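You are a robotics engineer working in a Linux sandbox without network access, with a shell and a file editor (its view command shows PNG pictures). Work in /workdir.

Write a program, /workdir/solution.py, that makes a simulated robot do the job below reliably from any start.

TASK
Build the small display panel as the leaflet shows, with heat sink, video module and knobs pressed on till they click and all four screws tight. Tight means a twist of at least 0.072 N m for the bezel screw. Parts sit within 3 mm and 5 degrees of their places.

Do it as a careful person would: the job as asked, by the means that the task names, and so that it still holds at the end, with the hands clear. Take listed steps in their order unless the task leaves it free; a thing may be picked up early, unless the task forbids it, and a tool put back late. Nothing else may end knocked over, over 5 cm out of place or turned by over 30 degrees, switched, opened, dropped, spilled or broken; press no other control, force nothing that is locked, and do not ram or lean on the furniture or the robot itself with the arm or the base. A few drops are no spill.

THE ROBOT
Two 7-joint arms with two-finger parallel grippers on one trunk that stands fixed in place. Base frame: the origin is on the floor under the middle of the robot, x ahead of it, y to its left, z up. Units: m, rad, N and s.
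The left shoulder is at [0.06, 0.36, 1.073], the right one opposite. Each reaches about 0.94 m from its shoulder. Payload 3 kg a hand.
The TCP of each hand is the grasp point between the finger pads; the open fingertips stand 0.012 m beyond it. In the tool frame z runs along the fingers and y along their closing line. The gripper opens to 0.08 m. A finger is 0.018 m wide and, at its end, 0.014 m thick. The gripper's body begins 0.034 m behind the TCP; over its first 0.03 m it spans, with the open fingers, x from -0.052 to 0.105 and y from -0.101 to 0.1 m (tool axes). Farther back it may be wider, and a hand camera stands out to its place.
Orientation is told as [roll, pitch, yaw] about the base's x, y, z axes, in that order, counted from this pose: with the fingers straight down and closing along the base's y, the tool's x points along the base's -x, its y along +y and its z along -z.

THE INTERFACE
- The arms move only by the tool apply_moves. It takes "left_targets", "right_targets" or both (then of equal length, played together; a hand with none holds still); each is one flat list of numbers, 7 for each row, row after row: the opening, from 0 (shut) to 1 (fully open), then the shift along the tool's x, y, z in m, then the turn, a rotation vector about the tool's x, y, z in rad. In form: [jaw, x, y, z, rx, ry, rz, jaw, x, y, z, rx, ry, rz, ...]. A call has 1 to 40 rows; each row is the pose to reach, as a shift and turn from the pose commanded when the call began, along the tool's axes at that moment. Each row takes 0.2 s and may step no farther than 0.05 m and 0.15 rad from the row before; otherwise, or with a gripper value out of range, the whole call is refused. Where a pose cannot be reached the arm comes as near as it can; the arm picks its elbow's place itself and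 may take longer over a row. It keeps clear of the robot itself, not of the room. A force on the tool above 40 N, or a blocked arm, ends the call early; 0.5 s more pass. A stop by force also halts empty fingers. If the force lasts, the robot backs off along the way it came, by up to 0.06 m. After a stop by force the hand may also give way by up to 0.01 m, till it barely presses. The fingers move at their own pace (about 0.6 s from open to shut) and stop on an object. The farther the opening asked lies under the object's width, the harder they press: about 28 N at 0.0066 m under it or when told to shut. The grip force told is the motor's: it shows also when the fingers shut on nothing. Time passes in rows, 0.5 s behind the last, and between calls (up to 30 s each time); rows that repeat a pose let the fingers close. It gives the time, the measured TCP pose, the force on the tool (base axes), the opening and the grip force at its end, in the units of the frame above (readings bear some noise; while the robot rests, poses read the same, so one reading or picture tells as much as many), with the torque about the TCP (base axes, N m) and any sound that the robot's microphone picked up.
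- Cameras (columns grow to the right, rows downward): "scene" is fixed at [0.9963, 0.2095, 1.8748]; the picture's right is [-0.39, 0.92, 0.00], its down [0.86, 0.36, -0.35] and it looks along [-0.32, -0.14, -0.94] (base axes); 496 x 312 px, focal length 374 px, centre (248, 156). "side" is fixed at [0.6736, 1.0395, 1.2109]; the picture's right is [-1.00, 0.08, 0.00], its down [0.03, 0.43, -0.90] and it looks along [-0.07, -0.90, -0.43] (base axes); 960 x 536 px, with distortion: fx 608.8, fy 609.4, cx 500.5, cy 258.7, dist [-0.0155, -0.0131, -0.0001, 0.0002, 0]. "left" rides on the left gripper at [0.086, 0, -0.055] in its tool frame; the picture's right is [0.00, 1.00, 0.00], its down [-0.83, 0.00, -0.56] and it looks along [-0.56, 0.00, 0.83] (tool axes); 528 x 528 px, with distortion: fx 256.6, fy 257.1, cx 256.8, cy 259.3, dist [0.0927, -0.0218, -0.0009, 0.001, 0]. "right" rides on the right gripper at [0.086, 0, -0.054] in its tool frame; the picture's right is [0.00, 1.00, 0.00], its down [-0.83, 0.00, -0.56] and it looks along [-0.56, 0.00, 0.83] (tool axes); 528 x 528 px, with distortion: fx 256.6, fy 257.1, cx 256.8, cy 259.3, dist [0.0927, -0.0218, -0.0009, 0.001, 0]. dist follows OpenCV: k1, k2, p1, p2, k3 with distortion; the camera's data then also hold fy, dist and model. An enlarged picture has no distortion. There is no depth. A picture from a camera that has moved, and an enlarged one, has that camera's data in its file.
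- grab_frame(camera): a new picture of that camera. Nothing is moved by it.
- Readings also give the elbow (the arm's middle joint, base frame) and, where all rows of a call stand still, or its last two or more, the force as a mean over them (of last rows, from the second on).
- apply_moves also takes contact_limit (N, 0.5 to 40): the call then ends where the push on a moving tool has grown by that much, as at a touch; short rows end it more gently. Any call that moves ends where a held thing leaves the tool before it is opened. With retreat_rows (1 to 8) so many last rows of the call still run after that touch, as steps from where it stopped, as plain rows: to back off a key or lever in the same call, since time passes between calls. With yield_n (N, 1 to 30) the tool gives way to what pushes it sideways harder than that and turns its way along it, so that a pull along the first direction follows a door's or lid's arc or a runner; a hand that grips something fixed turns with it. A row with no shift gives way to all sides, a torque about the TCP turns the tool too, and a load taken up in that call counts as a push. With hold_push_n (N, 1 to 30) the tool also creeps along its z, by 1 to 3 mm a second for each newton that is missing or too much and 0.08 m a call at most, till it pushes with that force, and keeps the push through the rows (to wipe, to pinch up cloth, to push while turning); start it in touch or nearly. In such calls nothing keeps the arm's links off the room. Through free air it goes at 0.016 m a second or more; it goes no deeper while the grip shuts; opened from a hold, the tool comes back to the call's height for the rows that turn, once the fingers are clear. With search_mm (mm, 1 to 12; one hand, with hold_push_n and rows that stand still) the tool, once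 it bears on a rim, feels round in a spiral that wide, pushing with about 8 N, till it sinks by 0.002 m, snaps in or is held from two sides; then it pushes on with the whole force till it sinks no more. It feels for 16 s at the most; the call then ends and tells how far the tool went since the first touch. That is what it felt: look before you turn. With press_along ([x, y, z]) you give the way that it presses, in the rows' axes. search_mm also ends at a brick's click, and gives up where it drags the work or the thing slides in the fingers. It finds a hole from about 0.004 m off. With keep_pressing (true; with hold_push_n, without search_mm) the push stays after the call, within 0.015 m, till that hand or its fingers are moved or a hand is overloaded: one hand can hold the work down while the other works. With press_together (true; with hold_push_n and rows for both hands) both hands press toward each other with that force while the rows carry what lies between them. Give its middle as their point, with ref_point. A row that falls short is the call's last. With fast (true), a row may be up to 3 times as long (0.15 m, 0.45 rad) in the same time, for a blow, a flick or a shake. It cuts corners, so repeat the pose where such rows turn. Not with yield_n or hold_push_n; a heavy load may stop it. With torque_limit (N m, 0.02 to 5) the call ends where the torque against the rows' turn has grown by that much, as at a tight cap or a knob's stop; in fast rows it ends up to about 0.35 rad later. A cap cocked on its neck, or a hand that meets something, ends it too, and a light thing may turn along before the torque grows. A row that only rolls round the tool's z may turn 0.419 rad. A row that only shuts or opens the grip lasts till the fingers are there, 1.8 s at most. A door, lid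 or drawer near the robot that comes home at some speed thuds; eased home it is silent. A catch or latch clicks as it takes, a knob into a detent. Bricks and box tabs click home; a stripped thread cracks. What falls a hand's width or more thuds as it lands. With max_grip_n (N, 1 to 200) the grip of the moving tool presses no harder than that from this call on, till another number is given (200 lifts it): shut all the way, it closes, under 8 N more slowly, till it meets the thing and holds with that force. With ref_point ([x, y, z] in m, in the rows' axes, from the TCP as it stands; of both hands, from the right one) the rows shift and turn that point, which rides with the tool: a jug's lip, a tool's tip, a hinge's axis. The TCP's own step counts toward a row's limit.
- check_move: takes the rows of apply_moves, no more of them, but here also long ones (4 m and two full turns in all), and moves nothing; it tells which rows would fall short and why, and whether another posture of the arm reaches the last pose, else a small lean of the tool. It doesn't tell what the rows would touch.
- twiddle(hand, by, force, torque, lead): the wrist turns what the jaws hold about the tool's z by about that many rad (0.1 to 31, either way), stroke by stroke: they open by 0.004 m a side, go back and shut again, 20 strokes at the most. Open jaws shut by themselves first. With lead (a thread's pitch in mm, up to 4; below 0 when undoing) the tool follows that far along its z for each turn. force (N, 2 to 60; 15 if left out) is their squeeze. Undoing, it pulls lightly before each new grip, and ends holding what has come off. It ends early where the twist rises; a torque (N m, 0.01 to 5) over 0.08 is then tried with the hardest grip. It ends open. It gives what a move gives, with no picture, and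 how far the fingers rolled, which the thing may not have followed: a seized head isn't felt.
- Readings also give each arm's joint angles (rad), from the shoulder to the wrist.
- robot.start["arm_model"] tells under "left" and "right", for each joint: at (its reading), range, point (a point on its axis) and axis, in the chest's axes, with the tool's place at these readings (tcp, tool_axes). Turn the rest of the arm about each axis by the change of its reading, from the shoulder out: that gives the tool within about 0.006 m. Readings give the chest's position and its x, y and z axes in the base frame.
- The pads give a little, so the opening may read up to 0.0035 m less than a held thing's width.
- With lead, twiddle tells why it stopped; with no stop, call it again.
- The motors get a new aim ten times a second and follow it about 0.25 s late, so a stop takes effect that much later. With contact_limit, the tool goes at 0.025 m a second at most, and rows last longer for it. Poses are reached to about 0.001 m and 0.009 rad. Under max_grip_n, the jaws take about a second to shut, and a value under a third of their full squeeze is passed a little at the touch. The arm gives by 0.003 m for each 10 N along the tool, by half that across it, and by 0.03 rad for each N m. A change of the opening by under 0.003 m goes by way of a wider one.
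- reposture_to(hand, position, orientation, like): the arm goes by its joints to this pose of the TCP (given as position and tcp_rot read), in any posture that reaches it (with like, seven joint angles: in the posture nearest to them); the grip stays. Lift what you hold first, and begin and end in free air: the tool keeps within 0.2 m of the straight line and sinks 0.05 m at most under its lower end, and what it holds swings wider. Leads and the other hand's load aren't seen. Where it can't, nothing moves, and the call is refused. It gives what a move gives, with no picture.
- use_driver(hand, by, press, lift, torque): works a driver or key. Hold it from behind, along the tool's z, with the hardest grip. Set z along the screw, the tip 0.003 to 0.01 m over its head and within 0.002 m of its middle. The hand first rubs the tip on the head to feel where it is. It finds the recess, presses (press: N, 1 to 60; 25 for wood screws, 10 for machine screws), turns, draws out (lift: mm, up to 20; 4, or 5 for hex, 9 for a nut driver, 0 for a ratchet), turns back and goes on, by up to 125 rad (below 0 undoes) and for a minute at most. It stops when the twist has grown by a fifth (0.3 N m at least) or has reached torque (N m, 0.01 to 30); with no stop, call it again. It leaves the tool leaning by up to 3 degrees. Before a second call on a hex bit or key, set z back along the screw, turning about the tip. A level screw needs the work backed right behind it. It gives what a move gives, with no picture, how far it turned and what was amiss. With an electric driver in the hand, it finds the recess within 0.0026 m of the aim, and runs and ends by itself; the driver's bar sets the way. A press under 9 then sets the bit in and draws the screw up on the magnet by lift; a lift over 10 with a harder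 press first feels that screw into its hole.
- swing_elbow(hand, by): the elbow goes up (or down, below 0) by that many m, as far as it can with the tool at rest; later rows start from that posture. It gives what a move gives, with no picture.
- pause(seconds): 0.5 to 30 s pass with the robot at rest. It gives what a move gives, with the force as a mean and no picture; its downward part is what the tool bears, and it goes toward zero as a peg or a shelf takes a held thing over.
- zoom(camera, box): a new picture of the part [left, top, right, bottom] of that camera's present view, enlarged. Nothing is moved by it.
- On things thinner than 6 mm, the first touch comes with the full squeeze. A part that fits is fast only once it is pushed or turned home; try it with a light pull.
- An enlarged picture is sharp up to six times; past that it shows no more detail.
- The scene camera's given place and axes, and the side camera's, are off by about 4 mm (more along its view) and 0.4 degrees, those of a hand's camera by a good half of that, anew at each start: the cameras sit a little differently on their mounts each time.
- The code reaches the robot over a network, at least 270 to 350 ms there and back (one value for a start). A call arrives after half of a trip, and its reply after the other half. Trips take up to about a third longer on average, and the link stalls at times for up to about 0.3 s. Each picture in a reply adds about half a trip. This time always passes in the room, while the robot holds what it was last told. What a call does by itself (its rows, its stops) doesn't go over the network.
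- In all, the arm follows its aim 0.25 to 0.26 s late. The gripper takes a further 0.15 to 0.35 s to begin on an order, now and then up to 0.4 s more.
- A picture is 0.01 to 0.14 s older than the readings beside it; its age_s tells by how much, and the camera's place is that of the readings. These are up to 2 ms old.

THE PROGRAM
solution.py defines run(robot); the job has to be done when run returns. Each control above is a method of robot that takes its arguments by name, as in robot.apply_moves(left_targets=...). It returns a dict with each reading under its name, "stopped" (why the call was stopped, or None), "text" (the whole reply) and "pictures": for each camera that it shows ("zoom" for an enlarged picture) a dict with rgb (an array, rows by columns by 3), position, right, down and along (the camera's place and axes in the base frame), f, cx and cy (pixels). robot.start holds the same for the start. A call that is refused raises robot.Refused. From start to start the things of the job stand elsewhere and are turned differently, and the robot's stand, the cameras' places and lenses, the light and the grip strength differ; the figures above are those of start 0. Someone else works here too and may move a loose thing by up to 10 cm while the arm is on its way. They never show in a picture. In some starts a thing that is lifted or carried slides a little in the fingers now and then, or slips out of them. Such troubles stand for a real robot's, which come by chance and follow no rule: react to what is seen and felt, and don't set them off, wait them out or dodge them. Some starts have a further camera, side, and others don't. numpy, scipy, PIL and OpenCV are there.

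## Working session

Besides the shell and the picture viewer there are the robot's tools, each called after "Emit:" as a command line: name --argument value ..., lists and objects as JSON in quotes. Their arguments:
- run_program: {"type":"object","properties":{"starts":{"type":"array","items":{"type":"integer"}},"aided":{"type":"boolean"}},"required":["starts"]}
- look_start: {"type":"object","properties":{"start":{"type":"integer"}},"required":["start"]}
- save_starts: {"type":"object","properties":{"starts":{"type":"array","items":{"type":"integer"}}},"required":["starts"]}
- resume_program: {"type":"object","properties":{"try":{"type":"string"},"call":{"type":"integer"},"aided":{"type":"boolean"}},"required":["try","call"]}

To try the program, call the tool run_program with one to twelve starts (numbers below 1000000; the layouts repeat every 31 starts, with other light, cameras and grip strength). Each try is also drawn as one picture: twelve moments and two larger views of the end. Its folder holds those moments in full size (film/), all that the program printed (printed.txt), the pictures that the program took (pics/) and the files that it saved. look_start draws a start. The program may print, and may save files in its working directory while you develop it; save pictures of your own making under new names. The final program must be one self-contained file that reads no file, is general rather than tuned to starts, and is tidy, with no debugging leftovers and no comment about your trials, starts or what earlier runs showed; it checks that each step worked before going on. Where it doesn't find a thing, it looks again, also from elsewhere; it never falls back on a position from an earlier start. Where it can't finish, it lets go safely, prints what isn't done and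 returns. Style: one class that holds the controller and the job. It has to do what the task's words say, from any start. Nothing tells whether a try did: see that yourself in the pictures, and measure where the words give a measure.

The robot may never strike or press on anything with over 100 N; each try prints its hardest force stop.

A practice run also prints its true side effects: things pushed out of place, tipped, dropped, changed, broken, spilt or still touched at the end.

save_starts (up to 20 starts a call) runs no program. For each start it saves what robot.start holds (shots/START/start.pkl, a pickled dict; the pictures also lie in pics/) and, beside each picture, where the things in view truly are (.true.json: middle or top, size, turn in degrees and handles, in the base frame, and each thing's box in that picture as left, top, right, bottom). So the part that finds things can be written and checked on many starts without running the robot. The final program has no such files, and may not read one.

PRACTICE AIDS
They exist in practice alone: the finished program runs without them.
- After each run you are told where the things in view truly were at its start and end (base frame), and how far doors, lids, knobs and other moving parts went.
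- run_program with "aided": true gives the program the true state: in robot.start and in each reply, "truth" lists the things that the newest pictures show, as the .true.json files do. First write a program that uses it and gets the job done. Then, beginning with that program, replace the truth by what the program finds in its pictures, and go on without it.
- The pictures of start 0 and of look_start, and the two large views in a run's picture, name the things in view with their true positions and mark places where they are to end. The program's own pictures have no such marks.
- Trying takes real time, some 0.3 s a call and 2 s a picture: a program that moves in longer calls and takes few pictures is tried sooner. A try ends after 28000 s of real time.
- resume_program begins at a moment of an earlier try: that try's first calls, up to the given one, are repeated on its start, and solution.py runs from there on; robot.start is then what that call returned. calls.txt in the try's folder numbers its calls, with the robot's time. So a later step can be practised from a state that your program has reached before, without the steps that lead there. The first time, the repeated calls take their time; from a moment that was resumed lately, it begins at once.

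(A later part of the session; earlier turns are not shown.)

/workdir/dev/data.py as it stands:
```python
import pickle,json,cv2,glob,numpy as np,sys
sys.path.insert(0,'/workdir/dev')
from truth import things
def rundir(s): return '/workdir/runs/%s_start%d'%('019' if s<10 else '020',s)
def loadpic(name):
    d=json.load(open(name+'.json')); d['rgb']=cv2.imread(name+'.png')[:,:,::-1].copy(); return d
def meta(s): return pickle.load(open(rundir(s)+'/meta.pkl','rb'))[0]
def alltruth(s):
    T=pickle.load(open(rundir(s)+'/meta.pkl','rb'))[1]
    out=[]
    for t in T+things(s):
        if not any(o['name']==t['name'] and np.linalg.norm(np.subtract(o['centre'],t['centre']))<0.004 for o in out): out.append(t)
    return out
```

```bash
cd /workdir; sed -n 331,800p src/e_builder.py
```

```text
        frames = attitudes(form, centre, [87 if kind == "screwdriver" else 0])
        if kind == "leaflet":
            frames = [frame for frame in frames if frame[:3, 1] @ self.panel[:3, 1] > 0.7]
        near = sorted(tiles, key=lambda tile: abs((tile.pose[:3, 3] - centre) @ self.panel[:3, 0]))[:4]
        found = sweep(form, near, frames, 200)
        if found.quality > (0.65 if kind in RECIPES else 0.5) and found.evidence > 1:
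            self.things.append(make_thing(kind, found.pose))
            if kind == "holder":
                self.things.append(make_thing("driver", shifted(found.pose, 6 * Z)))
            if kind == "bezel" and not self.each("stand"):
                self.things.append(make_thing("stand", found.pose))

    def find_small(self, tiles):
        """Looks closely at each speck in the tiles, till no small part is missing."""
        spots = [(score, place, tile) for tile in tiles for score, place in specks(tile, self.things)]
        spots = sorted(spots, key=lambda spot: (spot[0] < 0.22, spot[1][1] if spot[0] >= 0.22 else -spot[0]))
        empty = []
        for _, place, tile in spots:
            if not self.missing(SMALL) or len(empty) > 12:
                break
            known = [(onto_level(tile, middle(part), place[2]), part.form.radius + 3)
                     for part in self.things if part.kind in SMALL]
            if all(norm(place - centre) > radius for centre, radius in known + empty) and not self.identify(place):
                empty.append((place, 12))

    def identify(self, place):
        hand = self.take_hand(place)
        if not self.face(hand, place + 8 * Z, 6, 210):
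            return False
        window = Record(view=self.close_up(hand, place, 45), centres=[place], screens=self.screens(hand, None))
        for kind in self.missing(SMALL):
            found = self.recognise(kind, window, sum(LEANS[kind][:self.surveys], ()), SHAPES[kind].radius + 2)
            part = make_thing(kind, found.pose)
            new = all(norm(middle(part) - middle(twin)) > 9 for twin in self.things if twin.kind in SMALL)
            if new and found.quality > SMALL[kind] and self.credit(kind, found) > 1:
                self.things.append(part)
                return True
        return False

    def survey(self):
        """Looks over the whole bench, each time from other places, for all that has not been found."""
        shift = min(self.surveys, 1) * heading(137 * self.surveys) * [110, 45, 0]
        self.surveys += 1
        tiles = [self.tile(carry(self.panel, [x, y, 0] + shift)) for x, y in STATIONS]
        for side in (1, 0, -1):
            for kind in self.missing(LARGE):
                self.find_large(kind, tiles, carry(self.panel, np.multiply(LARGE[kind], [side, 1, 1])))
        if self.missing(("leaflet", "holder")):
            raise RuntimeError("the tall things on the bench are not all to be seen")
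        self.find_small(tiles)

    def windows(self, form, trail):
        """Pictures of patches of the bench ever farther from a trail, each with the heights that a thing may lie at."""
        grid = [np.r_[np.median(trail, 0)[:2] + by, BENCH + 8] for by in product(range(-280, 281, 70), repeat=2)]
        offs = [norm((trail - place)[:, :2], axis=1) for place in grid]
        for off, place in sorted(zip(offs, grid), key=lambda pair: pair[0].min() + pair[0].mean()):
            if off.min() < 150:
                near_panel = distance(self.each("housing")[0], place[None], 50)[0] < 50
                centres = [place + rise * Z for rise in range(0, 70 if near_panel else 20, 16)]
                hand = self.take_hand(place)
                if self.face(hand, centres[-1], 0, 180 + form.radius):
                    view = self.close_up(hand, centres, 45 + form.radius)
                    yield Record(view=view, centres=centres, screens=self.screens(hand, None))

    def hunt(self, kind):
        """Looks for a thing that has fallen or was moved: first as it may well lie, then in any way."""
        likely, possible, unlikely = LEANS[kind]
        windows, tried = [], []

        def confirmed(found, least):
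            part = make_thing(kind, found.pose)
            if self.credit(kind, found) < least or any(norm(middle(part) - place) < 10 for place in tried):
                return False
            tried.append(middle(part))
            self.things.append(part)
            if not self.look(self.take_hand(middle(part)), part):
                self.things.pop()
            return self.things[-1] is part

        for window in self.windows(SHAPES[kind], self.lost[kind]):
            windows.append(window)
            if confirmed(self.recognise(kind, window, likely + possible), 2.2):
                break
        else:
            fits = [self.recognise(kind, window, likely + possible + unlikely) for window in windows]
            for found in sorted(fits, key=lambda each: -self.credit(kind, each))[:6]:
                if confirmed(found, 0.5):
                    break
        del self.lost[kind]

    def recognise(self, kind, window, leans, reach=42):
        form = SHAPES[kind]
        fits = [locate(form, [window.view], attitudes(form, centre, leans), reach, (20, 6, 5), window.screens)
                for centre in window.centres]
        return max(fits, key=lambda found: self.credit(kind, found))

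    def fetch(self, kind, rank=lambda thing: 0):
        """The loose thing of a kind that ranks first, newly measured."""
        if kind in self.lost:
            self.hunt(kind)
        if all(thing.fitted for thing in self.each(kind)):
            self.survey()
        loose = [thing for thing in self.each(kind) if not thing.fitted]
        if not loose:
            raise RuntimeError(f"no loose {kind} is to be seen")
        part = min(loose, key=rank)
        hand = self.take_hand(middle(part))
        if not self.look(hand, part):
            self.lose(part, "is not where it was")
        if distance(self.each("housing")[0], middle(part)[None], 20)[0] < 20:
            covered_up = any(bezel.fitted or bezel is part for bezel in self.each("bezel"))
            self.gauge(hand, "bezel" if covered_up else "housing")
        return part

    def gauge(self, hand, kind):
        """Measures how the panel has shifted in its nest, by the housing or by a part fitted to it."""
        base = self.each(kind)[0]
        seat = RECIPES[kind].seats[0] if kind in RECIPES else pose()
        view = self.zoom(hand, carry(self.panel @ seat, base.form.skin), 5)
        guesses = [self.panel @ seat @ pose(x, y) for x, y in ((0, 0), *product((-1.5, 1.5), repeat=2))]
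        found = best_fit(base.form, guesses, [view], (2, 0.3, 0.05), self.screens(hand, base), 2)
        if found.quality < 0.6 or found.evidence < 2.5:
            return
        frame = found.pose @ inv(seat)
        panel = pose(*frame[:2, 3], self.panel[2, 3], bearing(frame[:3, 0]))
        for thing in self.things:
            if thing.fitted or thing.kind == "housing":
                thing.pose = panel @ inv(self.panel) @ thing.pose
        self.panel = panel

    # ------------------------------------------------------------ handling

    def plan(self, part, *errands, grips=None):
        """The best hand and grip to bring a part to one place of each errand, or None."""
        scene, best, bound = self.others(part), None, np.inf
        for grip, hand in product(grips or RECIPES[part.kind].grips, HANDS):
            base = grip.cost + norm(middle(part) - SHOULDERS[hand]) / 200
            cost, start = best_place(hand, alike(part, part.pose, base), grip.frame, grip.gape, self.things, bound)
            for places in errands:
                if cost < bound:
                    cost += best_place(hand, places, grip.frame, grip.width + 3, scene, bound - cost)[0]
            if cost < bound:
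                bound, best = cost, Record(hand=hand, grip=grip, start=start, effort=cost - 4 * len(errands))
        return best

    def plan_hard(self, part, *errands):
        """The same, but where the usual grips won't do, with others that suit just the way in which the part lies."""
        if (plan := self.plan(part, *errands)) and plan.effort < AWKWARD:
            return plan
        near = [thing for thing in self.things if distance(thing, middle(part)[None], 250)[0] < 250]
        steps, quarters = RECIPES[part.kind], range(0, 360, 360 // (part.form.fold or 4))
        grips = [contrive(hand, part, flank, turn, near) for hand, flank, turn in product(HANDS, steps.faces, quarters)]
        return self.plan(part, *errands, grips=grips + steps.grips)

    def spare_places(self, part):
        """Ways to set a part down for a new grip, at the freest spots in front of the housing."""
        scene, level = self.others(part), BENCH - self.panel[2, 3]
        spots = carry(self.panel, [[x, -160, level] for x in range(-300, 301, 25)])
        rooms = np.min([distance(thing, spots + 5 * Z, 60 + part.form.radius) for thing in scene], 0)
        merits = rooms - norm(spots - middle(part), axis=1) / 30
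        return [(cost + (merits.max() - merits[i]) / 10, frame)
                for i in np.argsort(-merits)[:3] for cost, frame in rests(part, spots[i])
                if part.kind in SMALL or clearance([make_thing(part.kind, shifted(frame, 3 * Z))], scene, 3) > 2]

    def pick(self, part, plan):
        if plan is None:
            raise RuntimeError(f"no hand can grip the {part.kind}")
        hand, grip, form = plan.hand, plan.grip, part.form
        closing = (plan.start @ grip.frame)[:3, 1]
        up = unit(Z - closing[2] * closing)
        self.make_ready(hand)
        self.jaw[hand] = grip.gape
        self.travel(hand, shifted(plan.start @ grip.frame, 45 * up))
        screens = self.screens(hand, part)
        view = self.zoom(hand, carry(part.pose, form.edges[:, :3]), 6)
        guesses = [part.pose] + search(form, [view], [part.pose], 3, 1)
        found = best_fit(form, guesses, [view], (2, 0.1, 0.3), screens)
        if found.quality < 0.4 and len(seen_edges(form, part.pose, view, screens)) > 40:
            raise RuntimeError(f"the {part.kind} has moved")
        start = shifted(plan.start, (carry(found.pose, form.middle) - middle(part)) * [1, 1, 0])
        if self.feel(hand, start @ grip.frame, 4, 4) and difference(start @ grip.frame, self.tool(hand))[2] > 2:
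            raise RuntimeError(f"the fingers met something at the {part.kind}")
        self.close_on(part, hand, grip, start)
        self.move(hand, shifted(self.aim[hand], (84 if part.kind == "driver" else 18) * up))

    def close_on(self, part, hand, grip, start):
        self.set_jaw(hand, 0)
        if not -4.5 < self.opening(hand) - grip.width < 2.5:
            raise RuntimeError(f"the fingers missed the {part.kind}")
        held = inv(grip.frame)  # the pads centre the part and turn it flat against them
        part.held = nudged(held, difference(held, inv(self.tool(hand)) @ start) * [1, 0, 1, 0, 1, 0])
        part.hand, part.fast = hand, False

    def has_slid(self, part):
        """Looks whether a part has slid in the fingers, and takes that into account."""
        tool, screens = self.tool(part.hand), self.screens(part.hand, part)
        views = [self.zoom(part.hand, carry(part.pose, part.form.edges[:, :3]), 10)]
        found = fit(part.form, part.pose, views, (2, 2, 5), screens)
        if found.quality < 0.75:
            slides = product((0, -3, 3), (0, -3, 3), (0, -7, 7))
            guesses = [tool @ pose(x, 0, z, pitch=pitch) @ part.held for x, z, pitch in slides]
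            found = best_fit(part.form, guesses, views, (2, 2, 5), screens, max(1.5, 2 * part.form.grain))
        shift = norm(difference(part.pose, found.pose)[:3] * [1, 1, 0.6])
        if found.quality < 0.55 or shift < 1.4 and angle(part.pose[:3, 2], found.pose[:3, 2]) < 2 + 30 / part.form.radius:
            return False
        part.pose, part.held = found.pose, inv(tool) @ found.pose
        return True

    def hover(self, part, places, height):
        """Carries a part over the best of the places, which it returns."""
        for _ in range(3):
            jaw, scene = self.opening(part.hand) + 4, self.others(part)
            place = best_place(part.hand, places, inv(part.held), jaw, scene, leeway=1.5)[1]
            if place is None:
                raise RuntimeError(f"the {part.kind} is held badly")
            self.travel(part.hand, shifted(place @ inv(part.held), height * Z))
            if not self.has_slid(part):
                break
        return place

    def press(self, hand, force, axis=Z, rows=None, **options):
        along = [float(value) for value in -axis @ self.aim[hand][:3, :3]]
        return self.send(hand, rows or [self.aim[hand]] * 8, hold_push_n=force, press_along=along, **options)

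    def put(self, part, places, steps=recipe([], entry=0)):
        """Lowers the held part onto its place, feels for the way in where it sticks, and lets go."""
        hand = part.hand
        seat = inv(self.panel) @ self.hover(part, places, steps.entry + 14)
        if steps.base:
            self.gauge(hand, steps.base)
        goal = self.panel @ seat @ inv(part.held)
        self.move(hand, shifted(goal, (steps.entry + 2) * Z))
        self.feel(hand, shifted(goal, -(2 if steps.push else 4) * Z), 3, 1.2)
        if steps.push:
            self.press(hand, steps.push)
        if steps.entry and not part.fast and difference(goal, self.tool(hand))[2] > 2:
            self.press(hand, max(steps.push, 8), search_mm=3)
        self.release(hand)

    def release(self, hand):
        if load := self.load(hand):
            load.hand = None
        self.set_jaw(hand, self.jaw[hand] or self.opening(hand) + 5)
        self.move(hand, shifted(self.aim[hand], 35 * Z))

    # ------------------------------------------------------------ fitting parts

    def seated(self, part, seat):
        places = [frame for _, frame in alike(part, seat)]
        error = min((difference(frame, part.pose) for frame in places), key=lambda step: abs(step[5]))
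        proud = 3 if RECIPES[part.kind].push or part.kind == "screw" else 1.8
        return (norm(error[:2]) < 3 and error[2] < proud and tilt(part.pose) < 1 + 60 / part.form.radius
                and (abs(np.degrees(error[5])) < 4 or not part.form.fold))

    def press_home(self, part):
        """Presses a seated part with the shut fingertips, harder where it has not clicked yet."""
        plan = self.plan(part)
        if plan is None:
            return
        tool = plan.start @ plan.grip.frame
        self.make_ready(plan.hand)
        self.set_jaw(plan.hand, 0)
        self.travel(plan.hand, shifted(tool, 22 * Z))
        self.feel(plan.hand, tool, 3)
        self.press(plan.hand, RECIPES[part.kind].push * (0.7 if part.fast else 2))
        part.fast |= self.clicked()
        self.move(plan.hand, shifted(self.aim[plan.hand], 35 * Z))

    def set_aside(self, part):
        """Moves a part to a free spot, turning it upright or towards that."""
        places = self.spare_places(part)
        self.pick(part, self.plan_hard(part, places))
        self.put(part, places)

    def free_cramped(self):
        """Moves out a screw or knob that no hand could get at once the bezel is on, till there is none."""
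        for kind in list(self.lost):
            self.hunt(kind)
        present, parts = self.things, self.each("screw") + self.each("knob")
        self.things = present + [make_thing(kind, self.panel @ seat)
                                 for kind in ("display", "bezel", "screw") for seat in RECIPES[kind].seats]
        cramped = next((part for part in parts if not (plan := self.plan_hard(part)) or plan.effort > AWKWARD), None)
        self.things = present
        if cramped:
            self.set_aside(self.fetch(cramped.kind, lambda thing: thing is not cramped))
        return not cramped

    def take_stock(self):
        """Finds all parts, with up to three surveys, and makes them easy to get at."""
        self.survey()
        if self.missing(RECIPES) and self.surveys < 3:
            return False
        self.persist(self.free_cramped)
        return True

    def install(self, kind):
        """Brings a part to a free seat, by way of the bench where it needs a new grip, or finds it seated."""
        steps = RECIPES[kind]
        seats = [self.panel @ seat for seat in steps.seats]
        seats = [seat for seat in seats if all(offset(twin.pose, seat) > 9 for twin in self.each(kind) if twin.fitted)]
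        part = self.fetch(kind, lambda thing: min(offset(thing.pose, seat) for seat in seats) * (9 + tilt(thing.pose)))
        if any(self.seated(part, seat) or part.fast and offset(part.pose, seat) < 5 for seat in seats):
            if steps.push:
                self.press_home(part)
            part.fitted = part.fast or not steps.push
            return part.fitted
        places = [place for seat, drop in product(seats, (0, 2, 4) if kind == "screw" else [0])
                  for place in alike(part, shifted(seat, drop * Z), 2 * drop + 4 * (seat[0, 3] < self.panel[0, 3] - 20))]
        if plan := (self.plan if steps.push else self.plan_hard)(part, places):
            self.pick(part, plan)
            self.put(part, places, steps)
        else:
            self.set_aside(part)
        return False

    # ------------------------------------------------------------ driving screws

    def take_driver(self):
        if held := [driver for driver in self.each("driver") if driver.hand]:
            return held[0]
        driver = self.fetch("driver")
        plan = self.plan(driver, *(bit_places(screw) for screw in self.each("screw") if not screw.fast))
        if plan and tilt(driver.pose) < 10:
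            self.driver_home = pose(*plan.start[:3, 3], bearing(plan.start[:3, 0]))
        self.pick(driver, plan)
        return driver

    def sight(self, driver, screw):
        """Looks at bit and screw with the free hand, and tells where the driver's tip has to go."""
        helper = other_hand(driver.hand)
        views = self.views_of(helper, screw, 32)
        if not views:
            raise RuntimeError("there is no view of the screw")
        screens = [thing for thing in self.screens(helper, screw) if thing is not driver]
        head = locate(screw.form, views, [screw.pose], 4, (5, 5, 3), screens)
        bit = fit(SHAPES["bit"], driver.pose, views, (1, 0.1, 0.1), screens, 2.2)
        if min(head.quality, bit.quality) < 0.45:
            raise RuntimeError("the bit is not to be seen over the screw")
        screw.pose = head.pose
        return carry(screw.pose, screw.form.high * Z) + difference(bit.pose, driver.pose)[:3]

    def set_bit(self, driver, recess):
        """Lowers the bit till it touches, and again where it has landed off the middle."""
        hand, axis = driver.hand, driver.pose[:3, 2]
        goal = shifted(self.tool(hand), recess - driver.pose[:3, 3])
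        for tolerance in (0.7, 0.8, 1.0, 1.2, 1.4):
            self.move(hand, shifted(goal, 3 * axis))
            touched = self.feel(hand, shifted(goal, -6 * axis), 2.5, 1)
            miss = np.cross(axis, np.cross(recess - driver.pose[:3, 3], axis))
            if touched and norm(miss) < tolerance:
                return
            goal = shifted(goal, 0.6 * miss)
        raise RuntimeError("the bit does not land in the screw")

    def tighten(self, seat):
        """The driver runs while it is pushed; the wrist's slight turn sets the axis whose twist is watched."""
        screw = min(self.each("screw"), key=lambda thing: offset(self.panel @ seat, thing.pose))
        driver = self.take_driver()
        hand, helper = driver.hand, other_hand(driver.hand)
        self.park(helper)
        self.hover(driver, bit_places(screw), 9)
        self.set_bit(driver, self.sight(driver, screw))
        axis = driver.pose[:3, 2]
        rows = [nudged(self.aim[hand], np.r_[0, 0, 0, -0.001 * row * axis]) for row in range(1, 41)]
        twisted = "torque grew" in self.press(hand, 12, axis, rows, torque_limit=TORQUE)
        self.move(hand, shifted(self.aim[hand], 16 * axis))
        view, home = self.zoom(helper, middle(screw), 18), self.panel[2, 3] + SCREW_HOME
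        guesses = [pose(*screw.pose[:2, 3], home + rise) for rise in np.arange(-1, 5, 0.7)]
        found = best_fit(screw.form, guesses, [view], (0.3, 1, 1), self.screens(helper, screw), 1.2)
        screw.pose, screw.fast = found.pose, twisted and found.pose[2, 3] < home + 1.7
        return screw.fast

    def stow_driver(self):
        driver = self.each("driver")[0] if any(self.load(hand) for hand in HANDS) else self.fetch("driver")
        if not driver.hand and offset(driver.pose, self.driver_home) < 10 and tilt(driver.pose) < 8:
            return True
        driver = self.take_driver()
        self.park(other_hand(driver.hand))
        self.put(driver, [(abs(twist), self.driver_home @ pose(yaw=twist)) for twist in (0, -7, 7)], RECIPES["driver"])
        return False

    # ------------------------------------------------------------ the job

    def recover(self):
        """After a setback, sets a held part down and draws the hands back. The driver stays in its hand."""
        for hand in HANDS:
            load = self.load(hand)
            if self.room(hand, self.aim[hand], self.scene(hand), 10) < 10:
                self.move(hand, shifted(self.aim[hand], 30 * Z)) if load else self.release(hand)
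            if load and load.kind != "driver":
                self.put(load, self.spare_places(load))

    def persist(self, step, *arguments, tries=12):
        """Repeats a step till it finds its work done, and tells whether it did."""
        for _ in range(tries):
            try:
                self.recover()
                if step(*arguments):
                    return True
            except (RuntimeError, self.robot.Refused) as setback:
                print(f"Setback: {setback}")
        return False

    def clear_hands(self):
        for hand in sorted(HANDS, key=lambda name: not self.load(name)):
            if self.load(hand):
                self.stow_driver()
            self.park(hand)
        return True

    def build(self):
        jobs = [("find the housing", self.find_housing), ("find the parts", self.take_stock)]
        for kind, steps in RECIPES.items():
            jobs += [(f"fit {kind} {i + 1}", self.install, kind) for i in range(len(steps.seats))]
            if kind == "screw":
                jobs += [(f"tighten screw {i}", self.tighten, seat) for i, seat in enumerate(steps.seats, 1)]
                jobs += [("put the driver back", self.stow_driver)]
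        while jobs and self.persist(*jobs[0][1:]):
            jobs.pop(0)
        undone = [job[0] for job in jobs] + ["clear the hands"] * (not self.persist(self.clear_hands, tries=3))
        print("Not done: " + ", ".join(undone) if undone else "The panel is built.")


def run(robot):
    PanelBuilder(robot).build()
```

```bash
cd /workdir; cat dev/harness.py dev/mk.py dev/lg dev/main_drop.txt dev/ed.py; ls runs | tail -20
```

```text
# ================= dev harness
import time as _t, pickle as _pk, base64 as _b64, zlib as _zl, traceback as _tb
np.set_printoptions(precision=1, suppress=True, linewidth=200)
_S = Record(n=0, pic=0, truth=None, b=None, depth=0, fits=[], part=None, drops={}, rng=np.random.default_rng(0))
_NAME={'bezel screw':'screw','control knob':'knob','round speaker':'speaker','heat sink':'sink','video module':'video','main board':'board','display module':'display','panel bezel':'bezel','panel housing':'housing','electric cross screwdriver':'driver'}
def _p(f): return '(%.1f %.1f %.1f y%.1f t%.1f)' % (*f[:3, 3], bearing(f[:3, 0]), tilt(f))
def _d(d): return '[%.2f %.2f %.2f|%.1f %.1f %.1f]' % (*d[:3], *np.degrees(d[3:]))
_F=open('log.txt','w'); _print=print
def _log(*a): _print('%4d %4d' % (_S.n, _S.b.reading['time_s'] if _S.b else 0), *a, flush=True, file=_F)
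def print(*a): _log('PRINT',*a); _print(_S.n,*a)
import re as _re
def _short(t): return _re.sub(r'stopped in row (\d+) \(\w+ hand\):', r'r\1', (t or '').split('; the commanded')[0]).replace('the force on the tool changed by as much as was asked','touch').replace('the torque grew by the amount asked','torque').replace('it sank and bears again, or is held from two sides','sank')[:150]
class _Robot:
    def __init__(s, r): s.r = r; s.start = r.start; s.Refused = r.Refused
    def __getattr__(s, name):
        def call(**kw):
            drop = False
            if name == 'apply_moves' and len(kw) == 1:
                key = next(iter(kw)); h = key[:-8]; rows = np.reshape(kw[key], (-1, 7)); load = _S.b.load(h)
                if load and _S.drops.get(load.kind) and len(rows) > 5 and _S.rng.random() < 0.6:
                    i = _S.rng.integers(len(rows) - 1); rows = np.vstack([rows] + [rows[-1]] * 9)[:i + 7]; rows[i:i + 4, 0] = min(1, (_S.b.opening(h) + 14) / 80)
                    kw[key] = [float(x) for x in np.vstack([rows] + [rows[-1]] * 3).ravel()]; drop = True; _S.drops[load.kind] -= 1
            r = getattr(s.r, name)(**kw); _S.n += 1
            if drop:
                _log('INJECTED', load.kind, 'w %.1f' % (r[h + '_gripper_width'] * 1e3))
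                r = dict(r, stopped='the held thing left the tool' if r[h + '_gripper_width'] < 0.003 else 'cut short')
            if name == 'reposture_to': _log('   .reposture', kw['hand'], np.array(_S.b.reading[kw['hand'] + '_joint angles']))
            if name == 'zoom':
                _S.pic += 1; _S.truth = r.get('truth')
            if name == 'check_move' and 'fall short' in r['text']: _log('   .chk', r['text'][:40], r['text'][r['text'].find('('):][:130])
            if name == 'apply_moves':
                h = 'left' if 'left_targets' in kw else 'right'; o = {k: v for k, v in kw.items() if k in ('contact_limit', 'hold_push_n', 'search_mm', 'torque_limit')}
                if o or r['stopped'] or r.get('heard') or 'out of reach' in r['text'] or norm(r[h+'_ft_force'])>6:
                    _log('   .mv', h, *o.values(), 'z %.1f' % (r[h + '_position'][2] * 1e3), 'F', np.array(r[h + '_ft_force']), 'w %.1f' % (r[h + '_gripper_width'] * 1e3), r.get('heard') or '', _short(r['stopped']), 'OUT' * ('out of reach' in r['text']))
            return r
        return call
def _truth(part):
    c = [t for t in _S.truth or [] if _NAME.get(t['name']) == part.kind]
    if not c: return ''
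    t = min(c, key=lambda t: norm(np.array(t['centre']) * 1e3 - middle(part)))
    return 'T-err %s tilt %s foot %d' % (middle(part) - np.array(t['centre']) * 1e3, t['tilt'], t['foot_top_z'][0]*1e3)
def _wrap(name, after):
    f = getattr(PanelBuilder, name)
    def g(self, *a, **k):
        t0 = _t.process_time()
        if name in ('look', 'has_slid'): _S.fits = []; _S.part = a[-1]
        try: r = f(self, *a, **k)
        except RuntimeError as e: _log('!!', name, e); raise
        t0 = _t.process_time() - t0; _log(name, after(self, r, *a), 'cpu %.0f' % t0 if t0 > 5 else ''); return r
    setattr(PanelBuilder, name, g)
def _spy(name):
    f = globals()[name]
    def g(form, *a, **k):
        _S.depth += 1
        try: r = f(form, *a, **k)
        finally: _S.depth -= 1
        if not _S.depth:
            _S.last = r; _S.fits = _S.fits[-9:] + [r]; kind = [k for k, v in SHAPES.items() if v is form][0]; views = a[1] if 'fit' in name else a[0]
            scr = next((x for x in a[3:] if isinstance(x, list)), ())
            if name != 'sweep' and (r.quality > 0.55 or a[-2] != (20, 6, 5)):
                for i, v in enumerate(views):
                    im = ((v.image[:, :, ::-1] / 255) ** 0.75 * 255).astype(np.uint8)
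                    for p in project(v, carry(r.pose, seen_edges(form, r.pose, v, scr)[:, :3])):
                        if np.abs(p).max() < 5000: cv2.circle(im, tuple(int(round(x * 8)) for x in p), 10, (0, 0, 255), -1, cv2.LINE_AA, 3)
                    cv2.imwrite('v%04d_%s_%d_q%02d.jpg' % (_S.n, kind, i, r.quality * 100), im)
        return r
    globals()[name] = g
for _n in ('fit', 'best_fit', 'locate', 'sweep'): _spy(_n)
_q = lambda: 'q%.2f e%.1f' % (_S.last.quality, _S.last.evidence)
def _save(b):
    d = {k: v for k, v in b.__dict__.items() if k not in ('robot', 'reading') and not callable(v)}
    d['lens'] = {h: dict(l, rgb=np.zeros(l['rgb'].shape, np.uint8)) for h, l in d['lens'].items()}
    d['things'] = [Record(**dict(vars(t), form=None)) for t in b.things]
    open('state%d.txt' % _S.n, 'w').write(_b64.b64encode(_zl.compress(_pk.dumps(d))).decode()); return 'saved %d' % _S.n
#HOOKS
def run(robot):
    r = _Robot(robot); t0 = _t.time()
    if _STATE:
        b = PanelBuilder.__new__(PanelBuilder); b.__dict__.update(_pk.loads(_zl.decompress(_b64.b64decode(_STATE)))); b.robot = r; _S.n = _CALL
        b.reading = r.pause(seconds=0.5)
        for t in b.things: t.form = SHAPES[t.kind]; vars(t).setdefault('fast', False); vars(t).setdefault('trail', [])
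        for k, v in dict(lost={}, surveys=1, driver_home=None).items(): vars(b).setdefault(k, v)
    else: b = PanelBuilder(r)
    _S.b = b; _S.start = _STARTS.get(round(robot.start['left_position'][0] * 1e3 + robot.start['right_position'][1] * 7e3, 1)); _S.rng = np.random.default_rng(_SEED + (_S.start or 0))
    try: _main(b)
    except Exception: _log(_tb.format_exc()); print(_tb.format_exc()[-200:])
    print('END pictures', _S.pic, 'real', int(_t.time() - t0), 'cpu', int(_t.process_time()))
"""mk.py [final | RUNDIR CALL] [-m 'code of main']"""
import sys,glob
a=sys.argv[1:]; main=None
if '-m' in a: i=a.index('-m'); main=a[i+1]; a=a[:i]
s=''.join(open(f).read() for f in sorted(glob.glob('/workdir/src/*.py')))
if a!=['final']:
    h=open('/workdir/dev/hooks.py').read()
    if main: h+='def _main(b):\n'+''.join('    '+l+'\n' for l in main.split('\n'))
    h+='_STATE=%r; _CALL=%s\n'%((open(glob.glob('/workdir/runs/%s*/state%s.txt'%(a[0],a[1]))[0]).read(),a[1]) if a else (None,0))
    import pickle,time
    h+='_SEED=%d; _STARTS=%r\n'%(time.time()%1e5,{round(float(d['left_position'][0]*1e3+d['right_position'][1]*7e3),1):i for i in range(20) for d in [pickle.load(open('/workdir/shots/%d/start.pkl'%i,'rb'))]})
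    s+=open('/workdir/dev/harness.py').read().replace('#HOOKS\n',h)
compile(s,'s','exec'); open('/workdir/solution.py','w').write(s)
#!/bin/bash
# lg RUN FROM TO
awk -v a=$2 -v b=$3 '$1+0>=a && $1+0<=b && $1 ~ /^[0-9]+$/' /workdir/runs/$1/log.txt | grep -v -E 'PRINT|recover saved|!! (look|sight|set_bit)' | cut -c1-${4:-140}
if _S.start in (0, 13, 14):
    b.persist(b.find_housing); b.persist(b.take_stock)
    for k in ('video', 'sink', 'speaker', 'knob'):
        _turn_over(b, k, (90, 83, 76))
        if _S.start: _turn_over(b, k, (168, 156, 144))
    _turn_over(b, 'screw', (78, 60))
    _build(b, True, ['driver'])
else:
    _S.drops = dict(board=1, sink=2, video=2, speaker=2, display=1, bezel=1, screw=2, knob=2, driver=1)
    _build(b, True, [] if _S.start in (2, 8, 18) else ['driver'])
F=dict(a='a_geometry',b='b_shapes',c='c_vision',d='d_planning',e='e_builder')
def sub(k,a,b):
    f='/workdir/src/%s.py'%F[k] if k in F else k; s=open(f).read(); assert s.count(a)==1,(f,s.count(a),a); open(f,'w').write(s.replace(a,b))
def redef(k,name,text):
    """replaces a function or method"""
    import re
    f='/workdir/src/%s.py'%F[k]; s=open(f).read(); m=re.search(r'^( *)def %s\(.*?\n(?=\n+\1(def |# |[A-Z_]+ = |class )|\n+(def |# |[A-Z_]+ = |class )|\Z)'%name,s,re.S|re.M); assert m,name
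    open(f,'w').write(s[:m.start()]+text.strip('\n')+'\n'+s[m.end():] if text else s[:m.start()]+s[m.end():].lstrip('\n'))
034_start0
034_start1
034_start13
034_start14
034_start15
034_start17
034_start18
034_start19
034_start2
034_start3
035_start0
035_start1
035_start13
035_start14
035_start15
035_start17
035_start18
035_start19
035_start2
035_start3
```

```bash
cd /workdir; cat dev/lib.py dev/show.py dev/hooks.py | head -150
```

```text
import glob,sys,os
os.environ['OMP_NUM_THREADS']='1'; os.environ['OPENBLAS_NUM_THREADS']='1'
sys.path.insert(0,'/workdir/dev')
exec(compile(''.join(open(f).read() for f in sorted(glob.glob('/workdir/src/*.py'))),'all','exec'))
from data import *
np.set_printoptions(precision=2,suppress=True,linewidth=200)
NAME={'bezel screw':'screw','control knob':'knob','round speaker':'speaker','heat sink':'sink','video module':'video','main board':'board','display module':'display','panel bezel':'bezel','panel housing':'housing','electric cross screwdriver':'driver'}
def draw(view,form,frame,scale=1,screens=(),im=None,col=(0,0,255),text=None):
    if im is None: im=cv2.resize(((view.image[:,:,::-1]/255)**0.75*255).astype(np.uint8),None,fx=scale,fy=scale)
    for p in project(view,carry(frame,seen_edges(form,frame,view,screens)[:,:3])):
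        if np.abs(p).max()<5000: cv2.circle(im,tuple(int(round((a+.5)*scale*8-4)) for a in p),10,col,-1,cv2.LINE_AA,3)
    if text: cv2.putText(im,text,(3,14),0,0.45,(0,255,255),1)
    return im
def sheet(ims,cols,size,out='/workdir/pics/m.png'):
    ims=[cv2.resize(i,(size,size),interpolation=cv2.INTER_AREA) for i in ims]; ims+=[ims[0]*0]*(-len(ims)%cols)
    cv2.imwrite(out,np.vstack([np.hstack(ims[i:i+cols]) for i in range(0,len(ims),cols)]))
def zooms(kind,starts=range(20)):
    for s in starts:
        for n,i,h,f,P,t in meta(s):
            if NAME.get(n,n)==kind:
                v=make_view(loadpic(rundir(s)+'/'+f),h,np.eye(4))
                if t is None or in_picture(v,project(v,np.array(t['centre'])*1e3)): yield s,f,v,t

def tune(build,x0,cases,slack=(20,2,0.3),rounds=4,reach=None,grain_reach=1.0):
    """cases: list of [views, pose]; Gauss-Newton on the model's parameters with poses refitted"""
    x=np.array(x0,float)
    for it in range(rounds):
        F=build(x); A=np.eye(len(x))*1.0; b=np.zeros(len(x)); qs=[]
        D=[]
        for k in range(len(x)):
            G=build(x+1e-4*np.eye(len(x))[k])
            if len(G.edges)!=len(F.edges): G=build(x-1e-4*np.eye(len(x))[k]); D.append(-(G.edges[:,:3]-F.edges[:,:3])/1e-4)
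            else: D.append((G.edges[:,:3]-F.edges[:,:3])/1e-4)
        idx={tuple(p):i for i,p in enumerate(F.edges[:,:3])}
        for c in cases:
            r=fit(F,c[1],c[0],slack,reach=reach); qs.append(r.quality)
            J=[];E=[];W=[]
            for v in c[0]:
                m=match_edges(F,r.pose,v,grain_reach*(1 if it<2 else 0.5))
                if m is None: continue
                e=misses(m,r.pose); ii=[idx[tuple(p)] for p in m.points]; P=m.points; cols=[]
                for d in D:
                    m.points=P+0.01*d[ii]; cols.append((misses(m,r.pose)-e)/0.01)
                m.points=P
                for k in range(6): cols.append((misses(m,nudged(r.pose,np.eye(6)[k]*1e-4))-e)/1e-4)
                J.append(np.array(cols).T);E.append(e);W.append(0.3*m.weight/(1+(2*e/m.span)**2))
            if not J: continue
            J=np.vstack(J);E=np.concatenate(E);W=np.concatenate(W); n=len(x)
            N=J.T*W@J; g=-J.T*W@E
            S=np.diag(1/np.r_[slack[0],slack[0],slack[1],np.radians([slack[2],slack[2],20])]**2); N[n:,n:]+=S; g[n:]+=S@difference(r.pose,c[1])
            K=N[:n,n:]@inv(N[n:,n:]); A+=N[:n,:n]-K@N[n:,:n]; b+=g[:n]-K@g[n:]
        print('  q',np.percentile(qs,[5,50]).round(3),x.round(2))
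        x=x+np.linalg.solve(A,b)
    return x

def cviews(s,names=('survey',)):
    Q,M=pickle.load(open('/workdir/dev/cal.pkl','rb'))[s]
    return Q,[make_view(loadpic(rundir(s)+'/'+f),h,M[h]) for n,i,h,f,_,_ in meta(s) if NAME.get(n,n) in names]
def tpose(s,name):
    t=[t for t in alltruth(s) if NAME.get(t['name'],t['name'])==name][0]
    return pose(t['centre'][0]*1e3,t['centre'][1]*1e3,t['foot_top_z'][0]*1e3,t['yaw'])
def ortho(v,frame,hx,hy,k,step=20):
    xs=np.arange(-hx*k,hx*k)/k; ys=np.arange(hy*k,-hy*k,-1)/k
    P=np.stack([*np.meshgrid(xs,ys),np.zeros((len(ys),len(xs)))],-1)
    im=cv2.remap(((v.image[:,:,::-1]/255)**0.75*255).astype(np.uint8),project(v,carry(frame,P)).astype(np.float32),None,cv2.INTER_CUBIC); o=im.copy()
    for x in range(-(hx//step)*step,hx,step): cv2.line(o,(int((x+hx)*k),0),(int((x+hx)*k),9999),(0,0,255),1); cv2.putText(im,str(x),(int((x+hx)*k)+1,10),0,0.35,(0,0,255))
    for y in range(-(hy//step)*step,hy,step): cv2.line(o,(0,int((hy-y)*k)),(9999,int((hy-y)*k)),(0,0,255),1); cv2.putText(im,str(y),(1,int((hy-y)*k)-1),0,0.35,(0,0,255))
    return cv2.addWeighted(im,0.75,o,0.25,0)

import base64,zlib
class Fake:
    def check_move(s,**k): return dict(text='ok')
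def setpose(b,h,T,w=None):
    b.aim[h]=T; r=Rotation.from_matrix((T@inv(DOWN))[:3,:3]).as_euler('xyz')
    b.reading.update({h+'_position':T[:3,3]/1e3,h+'_tcp_rot':r,h+'_gripper_width':(b.jaw[h] if w is None else w)/1e3})
def load_state(run,call):
    b=PanelBuilder.__new__(PanelBuilder); b.__dict__.update(pickle.loads(zlib.decompress(base64.b64decode(open('/workdir/runs/%s/state%s.txt'%(run,call)).read()))))
    for t in b.things: t.form=SHAPES[t.kind]
    b.reading={}; b.robot=Fake()
    for h in HANDS: setpose(b,h,b.aim[h])
    return b

def records(run):
    """the zoom records of a run, each with .view and a builder in the state of that moment"""
    import json
    J=[(f[:-5],json.load(open(f))) for f in sorted(glob.glob('/workdir/runs/%s/pics/*zoom.json'%run))]; f=open('/workdir/runs/%s/views.pkl'%run,'rb'); out=[]; used=set()
    while True:
        try: d=Record(**pickle.load(f))
        except Exception: return out
        d.file=next((n for n,j in J if n not in used and abs(j['f']-d.focal)<0.2 and abs(j['cx']-0.5-d.centre[0])<0.2 and norm(np.array(j['position'])*1e3-d.told[:3,3])<0.2),None); used.add(d.file); d.run=run; out.append(d)
def view_of(d): return Record(image=cv2.imread(d.file+'.png')[:,:,::-1].astype(np.float32),hand=d.hand,told=d.told,pose=d.pose,focal=d.focal,centre=d.centre)
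def builder_of(d):
    b=PanelBuilder.__new__(PanelBuilder); b.reading={}; b.robot=Fake(); b.aim={}; b.jaw={}; b.things=[]; b.panel=d.panel; b.lost={}; b.surveys=1
    for k,P,fi,h in d.things: b.things.append(make_thing(k,P)); b.things[-1].fitted=fi; b.things[-1].hand=h
    for h,(T,w) in d.arms.items(): b.jaw[h]=w; setpose(b,h,T)
    return b
"""show.py RUN:CALL ... : raw zoom pictures of these calls"""
from lib import *
ims=[]; R={}; size=int(os.environ.get('S',320)); cols=int(os.environ.get('C',4))
for a in sys.argv[1:]:
    run,ns=a.split(':'); run=run.replace('s','_start'); R[run]=R.get(run) or records(run)
    for n in ns.split(','):
        L=[d for d in R[run] if d.n<=int(n.rstrip('-'))]; d=L[-1-n.count('-')]
        im=((view_of(d).image[:,:,::-1]/255)**0.75*255).astype(np.uint8); cv2.putText(im,'%s %d'%(run,d.n),(3,20),0,0.7,(0,255,255),2); ims.append(im)
sheet(ims,cols,size)
_wrap('find_housing', lambda s, r: (_p(s.panel), *[_d(difference(pose(), s.mount[h]) * [1, 1, 1, 17.45, 17.45, 17.45]) for h in HANDS], _save(s)))
_wrap('find_large', lambda s, r, k, *a: (k, _q(), _p(_S.last.pose)))
_wrap('identify', lambda s, r, p: '%s %s %s' % (s.things[-1].kind, _q(), _p(s.things[-1].pose)) if r else 'nothing at %s' % p)
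_wrap('survey', lambda s, r, *a: (s.missing([*SMALL, *LARGE]), _save(s)))
_wrap('hunt', lambda s, r, k: '%s -> %s %s' % (k, s.things[-1].kind, _p(s.things[-1].pose)))
def _best(s, p):
    f = max(_S.fits, key=lambda f: s.credit(p.kind, f, p)) if _S.fits else None
    return 'q%.2f e%.1f' % (f.quality, s.credit(p.kind, f, p)) if f else 'noview'
_wrap('look', lambda s, r, h, p: '%s %s %s %s rel %s %s' % (p.kind, h, 'ok' if r else 'NO', _best(s, p), _p(inv(s.panel) @ p.pose), _truth(p)))
_wrap('gauge', lambda s, r, h, k: '%s %s %s %s' % (k, h, _q(), _p(s.panel)))
_wrap('plan', lambda s, r, p, *t: r and '%s %s w%d cost %.1f grip %.0f pick %s' % (p.kind, r.hand, r.grip.width, r.effort, 180 - tilt(r.grip.frame), stance(r.hand, r.start @ r.grip.frame)[3:]))
_wrap('close_on', lambda s, r, p, h, g, st: 'w %.1f hover %s off %s' % (s.opening(h), _q(), _d(difference(inv(g.frame), inv(s.tool(h)) @ st))))
def _pre(name):
    f = getattr(PanelBuilder, name)
    def g(self, p): _S.before = p.pose; return f(self, p)
    setattr(PanelBuilder, name, g)
_pre('has_slid')
_wrap('has_slid', lambda s, r, p: '%s %s %s %s %s at %s' % (p.kind, r, _q(), _d(difference(inv(s.tool(p.hand)) @ _S.before, inv(s.tool(p.hand)) @ _S.last.pose)), _truth(p), stance(p.hand, s.tool(p.hand))[3:].round()))
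_wrap('press_home', lambda s, r, p: p.fast)
_wrap('set_aside', lambda s, r, p: _p(inv(s.panel) @ p.pose))
_wrap('free_cramped', lambda s, r: (r, _save(s)))
_wrap('install', lambda s, r, k, *a: (k, '=========' if r else '', _save(s)))
_wrap('sight', lambda s, r, d, sc: '%s %s lean %.0f screw %s %s' % (_q(), _d(difference(d.pose, _S.last.pose)), tilt(d.pose), _p(inv(s.panel) @ sc.pose), _truth(sc)))
_wrap('set_bit', lambda s, r, d, rc: rc - d.pose[:3, 3])
_wrap('tighten', lambda s, r, seat: (bool(r), _q(), _p(inv(s.panel) @ _S.last.pose), _truth(make_thing('screw', _S.last.pose)), '=========', _save(s)))
_wrap('stow_driver', lambda s, r: (r, _save(s)))
def _quiet():
    f = PanelBuilder.recover
    def g(s): f(s); _save(s)
    PanelBuilder.recover = g
_quiet()
_V = open('views.pkl', 'wb')
def _keep():
    f = PanelBuilder.zoom
    def g(s, hand, points, margin):
        v = f(s, hand, points, margin); fr = [x for x in _tb.extract_stack() if x.name in vars(PanelBuilder)]
        _pk.dump(dict(n=_S.n, by=[x.name for x in fr][-4:], hand=hand, pose=v.pose, told=v.told, focal=v.focal, centre=v.centre, points=np.atleast_2d(points)[:6], truth=_S.truth, lost=list(s.lost), part=_S.part and (_S.part.kind, _S.part.pose), panel=s.panel,
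                      things=[(t.kind, t.pose, t.fitted, t.hand) for t in s.things], arms={h: (s.tool(h), s.opening(h)) for h in HANDS}), _V); _V.flush(); return v
    PanelBuilder.zoom = g
_keep()
def _build(b, go_on=False, skip=()):
    old = b.persist; done = {k: sum(t.fitted for t in b.each(k)) for k in RECIPES}; resumed = b.surveys
    def persist(step, *a, **k):
        if step == b.find_housing and b.panel is not None: return True
        if step == b.take_stock and resumed: return done['board'] or old(b.free_cramped) or True
```

```bash
cd /workdir; sed -n 45,100p dev/hooks.py; dev/lg 035_start2 0 140 170 | head -70
```

```text
        if step == b.take_stock and resumed: return done['board'] or old(b.free_cramped) or True
        if step == b.install and done[a[0]]: done[a[0]] -= 1; return True
        if step == b.install and a[0] in skip or step in (b.tighten, b.stow_driver) and 'driver' in skip: return True
        if step == b.tighten and [t for t in b.each('screw') if t.fast and offset(b.panel @ a[0], t.pose) < 12]: return True
        r = old(step, *a, **k)
        if not r: print('GAVE UP', a[:1] if step == b.install else '')
        return r or go_on and step == b.install and a[0] in SMALL
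    b.persist = persist
    b.build()
def _turn_over(b, kind, leans):
    """puts a part on the bench with one of the leans"""
    def step():
        part = b.fetch(kind, lambda t: -tilt(t.pose)); F = part.form; places = []
        for spot in {tuple(carry(p[1], F.middle)[:2].round()) for p in b.spare_places(part)}:
            for (i, lean), way, side in product(enumerate(leans), range(0, 360, 30), range(0, 360, 90 if F.fold else 15)):
                turn = pose(yaw=way, pitch=lean) @ pose(yaw=side); places.append((3 * i + way % 7, shifted(turn, np.r_[spot, BENCH] - np.r_[carry(turn, F.middle)[:2], carry(turn, F.skin)[:, 2].min()])))
        b.pick(part, b.plan_hard(part, places)); b.put(part, places); _log('TURNED', kind, _p(inv(b.panel) @ part.pose), _save(b)); return True
    return b.persist(step, tries=3)
_main = _build
  34   58 find_housing ('(695.3 -60.1 754.0 y-90.0 t0.0)', '[2.05 1.99 -0.81|-0.3 -0.0 1.5]', '[-0.94 1.92 4.64|-0.6 0.0 -0.8]', 'saved 34') 
  64   98 find_large ('leaflet', 'q0.96 e6.6', '(1029.7 -9.8 740.0 y-82.5 t0.0)') 
  64   98 find_large ('holder', 'q0.91 e7.4', '(831.9 -340.4 740.0 y105.4 t0.0)') 
  64   98 find_large ('tray', 'q0.77 e5.5', '(604.6 -389.9 740.0 y90.2 t0.0)') 
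  64   98 find_large ('screwdriver', 'q0.61 e3.0', '(737.6 -437.9 747.8 y91.2 t87.0)') 
  64   98 find_large ('rest', 'q0.88 e6.7', '(599.2 245.9 740.0 y84.3 t0.0)') 
  64   98 find_large ('board', 'q0.96 e7.2', '(559.6 250.0 753.0 y-95.7 t0.0)') 
  64   98 find_large ('display', 'q0.97 e9.3', '(639.2 242.0 752.9 y84.3 t0.0)') 
  64   98 find_large ('bezel', 'q0.90 e10.7', '(802.8 295.4 759.0 y80.3 t0.0)') 
  65   98 identify video q0.99 e5.6 (511.7 -545.8 740.3 y18.7 t0.3) 
  68  112 identify knob q0.94 e4.4 (715.7 -530.9 739.4 y-4.3 t0.9) 
  71  116 identify screw q0.86 e4.7 (480.8 -385.3 741.1 y-8.0 t1.7) 
  74  120 identify knob q0.77 e2.9 (667.0 -297.2 747.3 y-9.0 t3.2) 
  77  124 identify speaker q0.97 e6.2 (511.5 -254.0 740.0 y-0.8 t0.5) 
  78  124 identify sink q0.89 e7.0 (577.1 -219.9 739.8 y65.0 t0.5) 
  81  128 identify screw q0.84 e4.9 (536.9 -147.3 738.3 y-1.5 t1.4) 
  84  130 identify screw q0.86 e5.1 (592.6 -92.6 740.2 y-9.0 t1.2) 
  85  130 identify screw q0.94 e5.9 (520.5 -69.6 740.6 y3.7 t0.7) 
  85  130 survey ([], 'saved 85') cpu 14
  85  130 plan screw right w9 cost 2.8 grip 0 pick [-1.4  0.9 -4.7] 
  85  130 plan screw right w9 cost 3.2 grip 0 pick [ -1.4   0.3 -10.6] 
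  85  130 plan screw right w9 cost 3.8 grip 0 pick [ -1.2   0.2 -65.7] 
  85  130 plan screw right w9 cost 3.2 grip 0 pick [-0.7 -0.1  1.5] 
  85  130 plan knob right w30 cost 3.9 grip 0 pick [ 0.8  0.4 -4.6] 
  85  130 plan knob right w30 cost 3.7 grip 0 pick [3.1 0.8 0.2] 
  85  130 free_cramped (True, 'saved 85') 
  93  143 look board left ok q0.93 e7.3 rel (-309.4 -135.4 -1.5 y-5.6 t0.4) T-err [-0.1 -0.6 -0.5] tilt 0 foot 753 
  93  143 plan board left w54 cost 1.5 grip 0 pick [  0.2  -0.4 -38.1] 
  97  147    .mv left 4 z 761.9 F [-0.3  0.4  0.4] w 61.1   
  98  153 close_on w 52.4 hover q0.98 e7.4 off [-0.93 -1.28 0.04|-0.1 -0.1 0.0] 
 101  155 INJECTED board w 0.1
 101  155    .mv left z 799.0 F [-1.  -0.1 -0.2] w 0.1  the held thing left the tool 
 101  158 !! install the board slipped out of the fingers
 108  166 look board left ok q0.96 e9.8 rel (-275.4 -119.2 -1.4 y-5.7 t0.5) T-err [ 0.2 -0.7 -0.4] tilt 0 foot 753 
 108  166 hunt board -> board (576.2 215.3 752.6 y-95.7 t0.5) 
 112  172 look board left ok q0.98 e10.4 rel (-275.5 -119.1 -1.5 y-5.7 t0.4) T-err [ 0.3 -0.6 -0.5] tilt 0 foot 753 
 112  172 plan None 
 112  172 plan None 
 112  172 plan None 
 112  172 plan None 
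 112  172 !! set_aside no hand can grip the board
 112  172 !! install no hand can grip the board
 116  204 look board left ok q0.97 e10.2 rel (-275.6 -119.1 -1.3 y-5.7 t0.6) T-err [ 0.3 -0.5 -0.3] tilt 0 foot 753 
 116  204 plan None 
 116  204 plan None 
 116  204 plan None 
 116  204 plan None 
 116  204 !! set_aside no hand can grip the board
 116  204 !! install no hand can grip the board
 120  238 look board left ok q0.96 e10.0 rel (-275.5 -119.3 -1.1 y-5.7 t0.7) T-err [ 0.1 -0.5 -0. ] tilt 0 foot 753 
 120  238 plan None 
 120  238 plan None 
 120  238 plan None 
 120  238 plan None 
 120  238 !! set_aside no hand can grip the board
 120  238 !! install no hand can grip the board
 124  273 look board left ok q0.93 e9.4 rel (-275.5 -119.3 -1.3 y-5.7 t0.6) T-err [ 0.2 -0.5 -0.3] tilt 0 foot 753 
 124  273 plan None 
 124  273 plan None 
 124  273 plan None 
 124  273 plan None 
 124  273 !! set_aside no hand can grip the board
 124  273 !! install no hand can grip the board
 128  307 look board left ok q0.95 e10.0 rel (-275.5 -119.1 -1.6 y-5.7 t0.4) T-err [ 0.3 -0.5 -0.5] tilt 0 foot 753 
 128  307 plan None 
 128  307 plan None 
 128  307 plan None 
 128  307 plan None 
 128  307 !! set_aside no hand can grip the board
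 128  307 !! install no hand can grip the board
```

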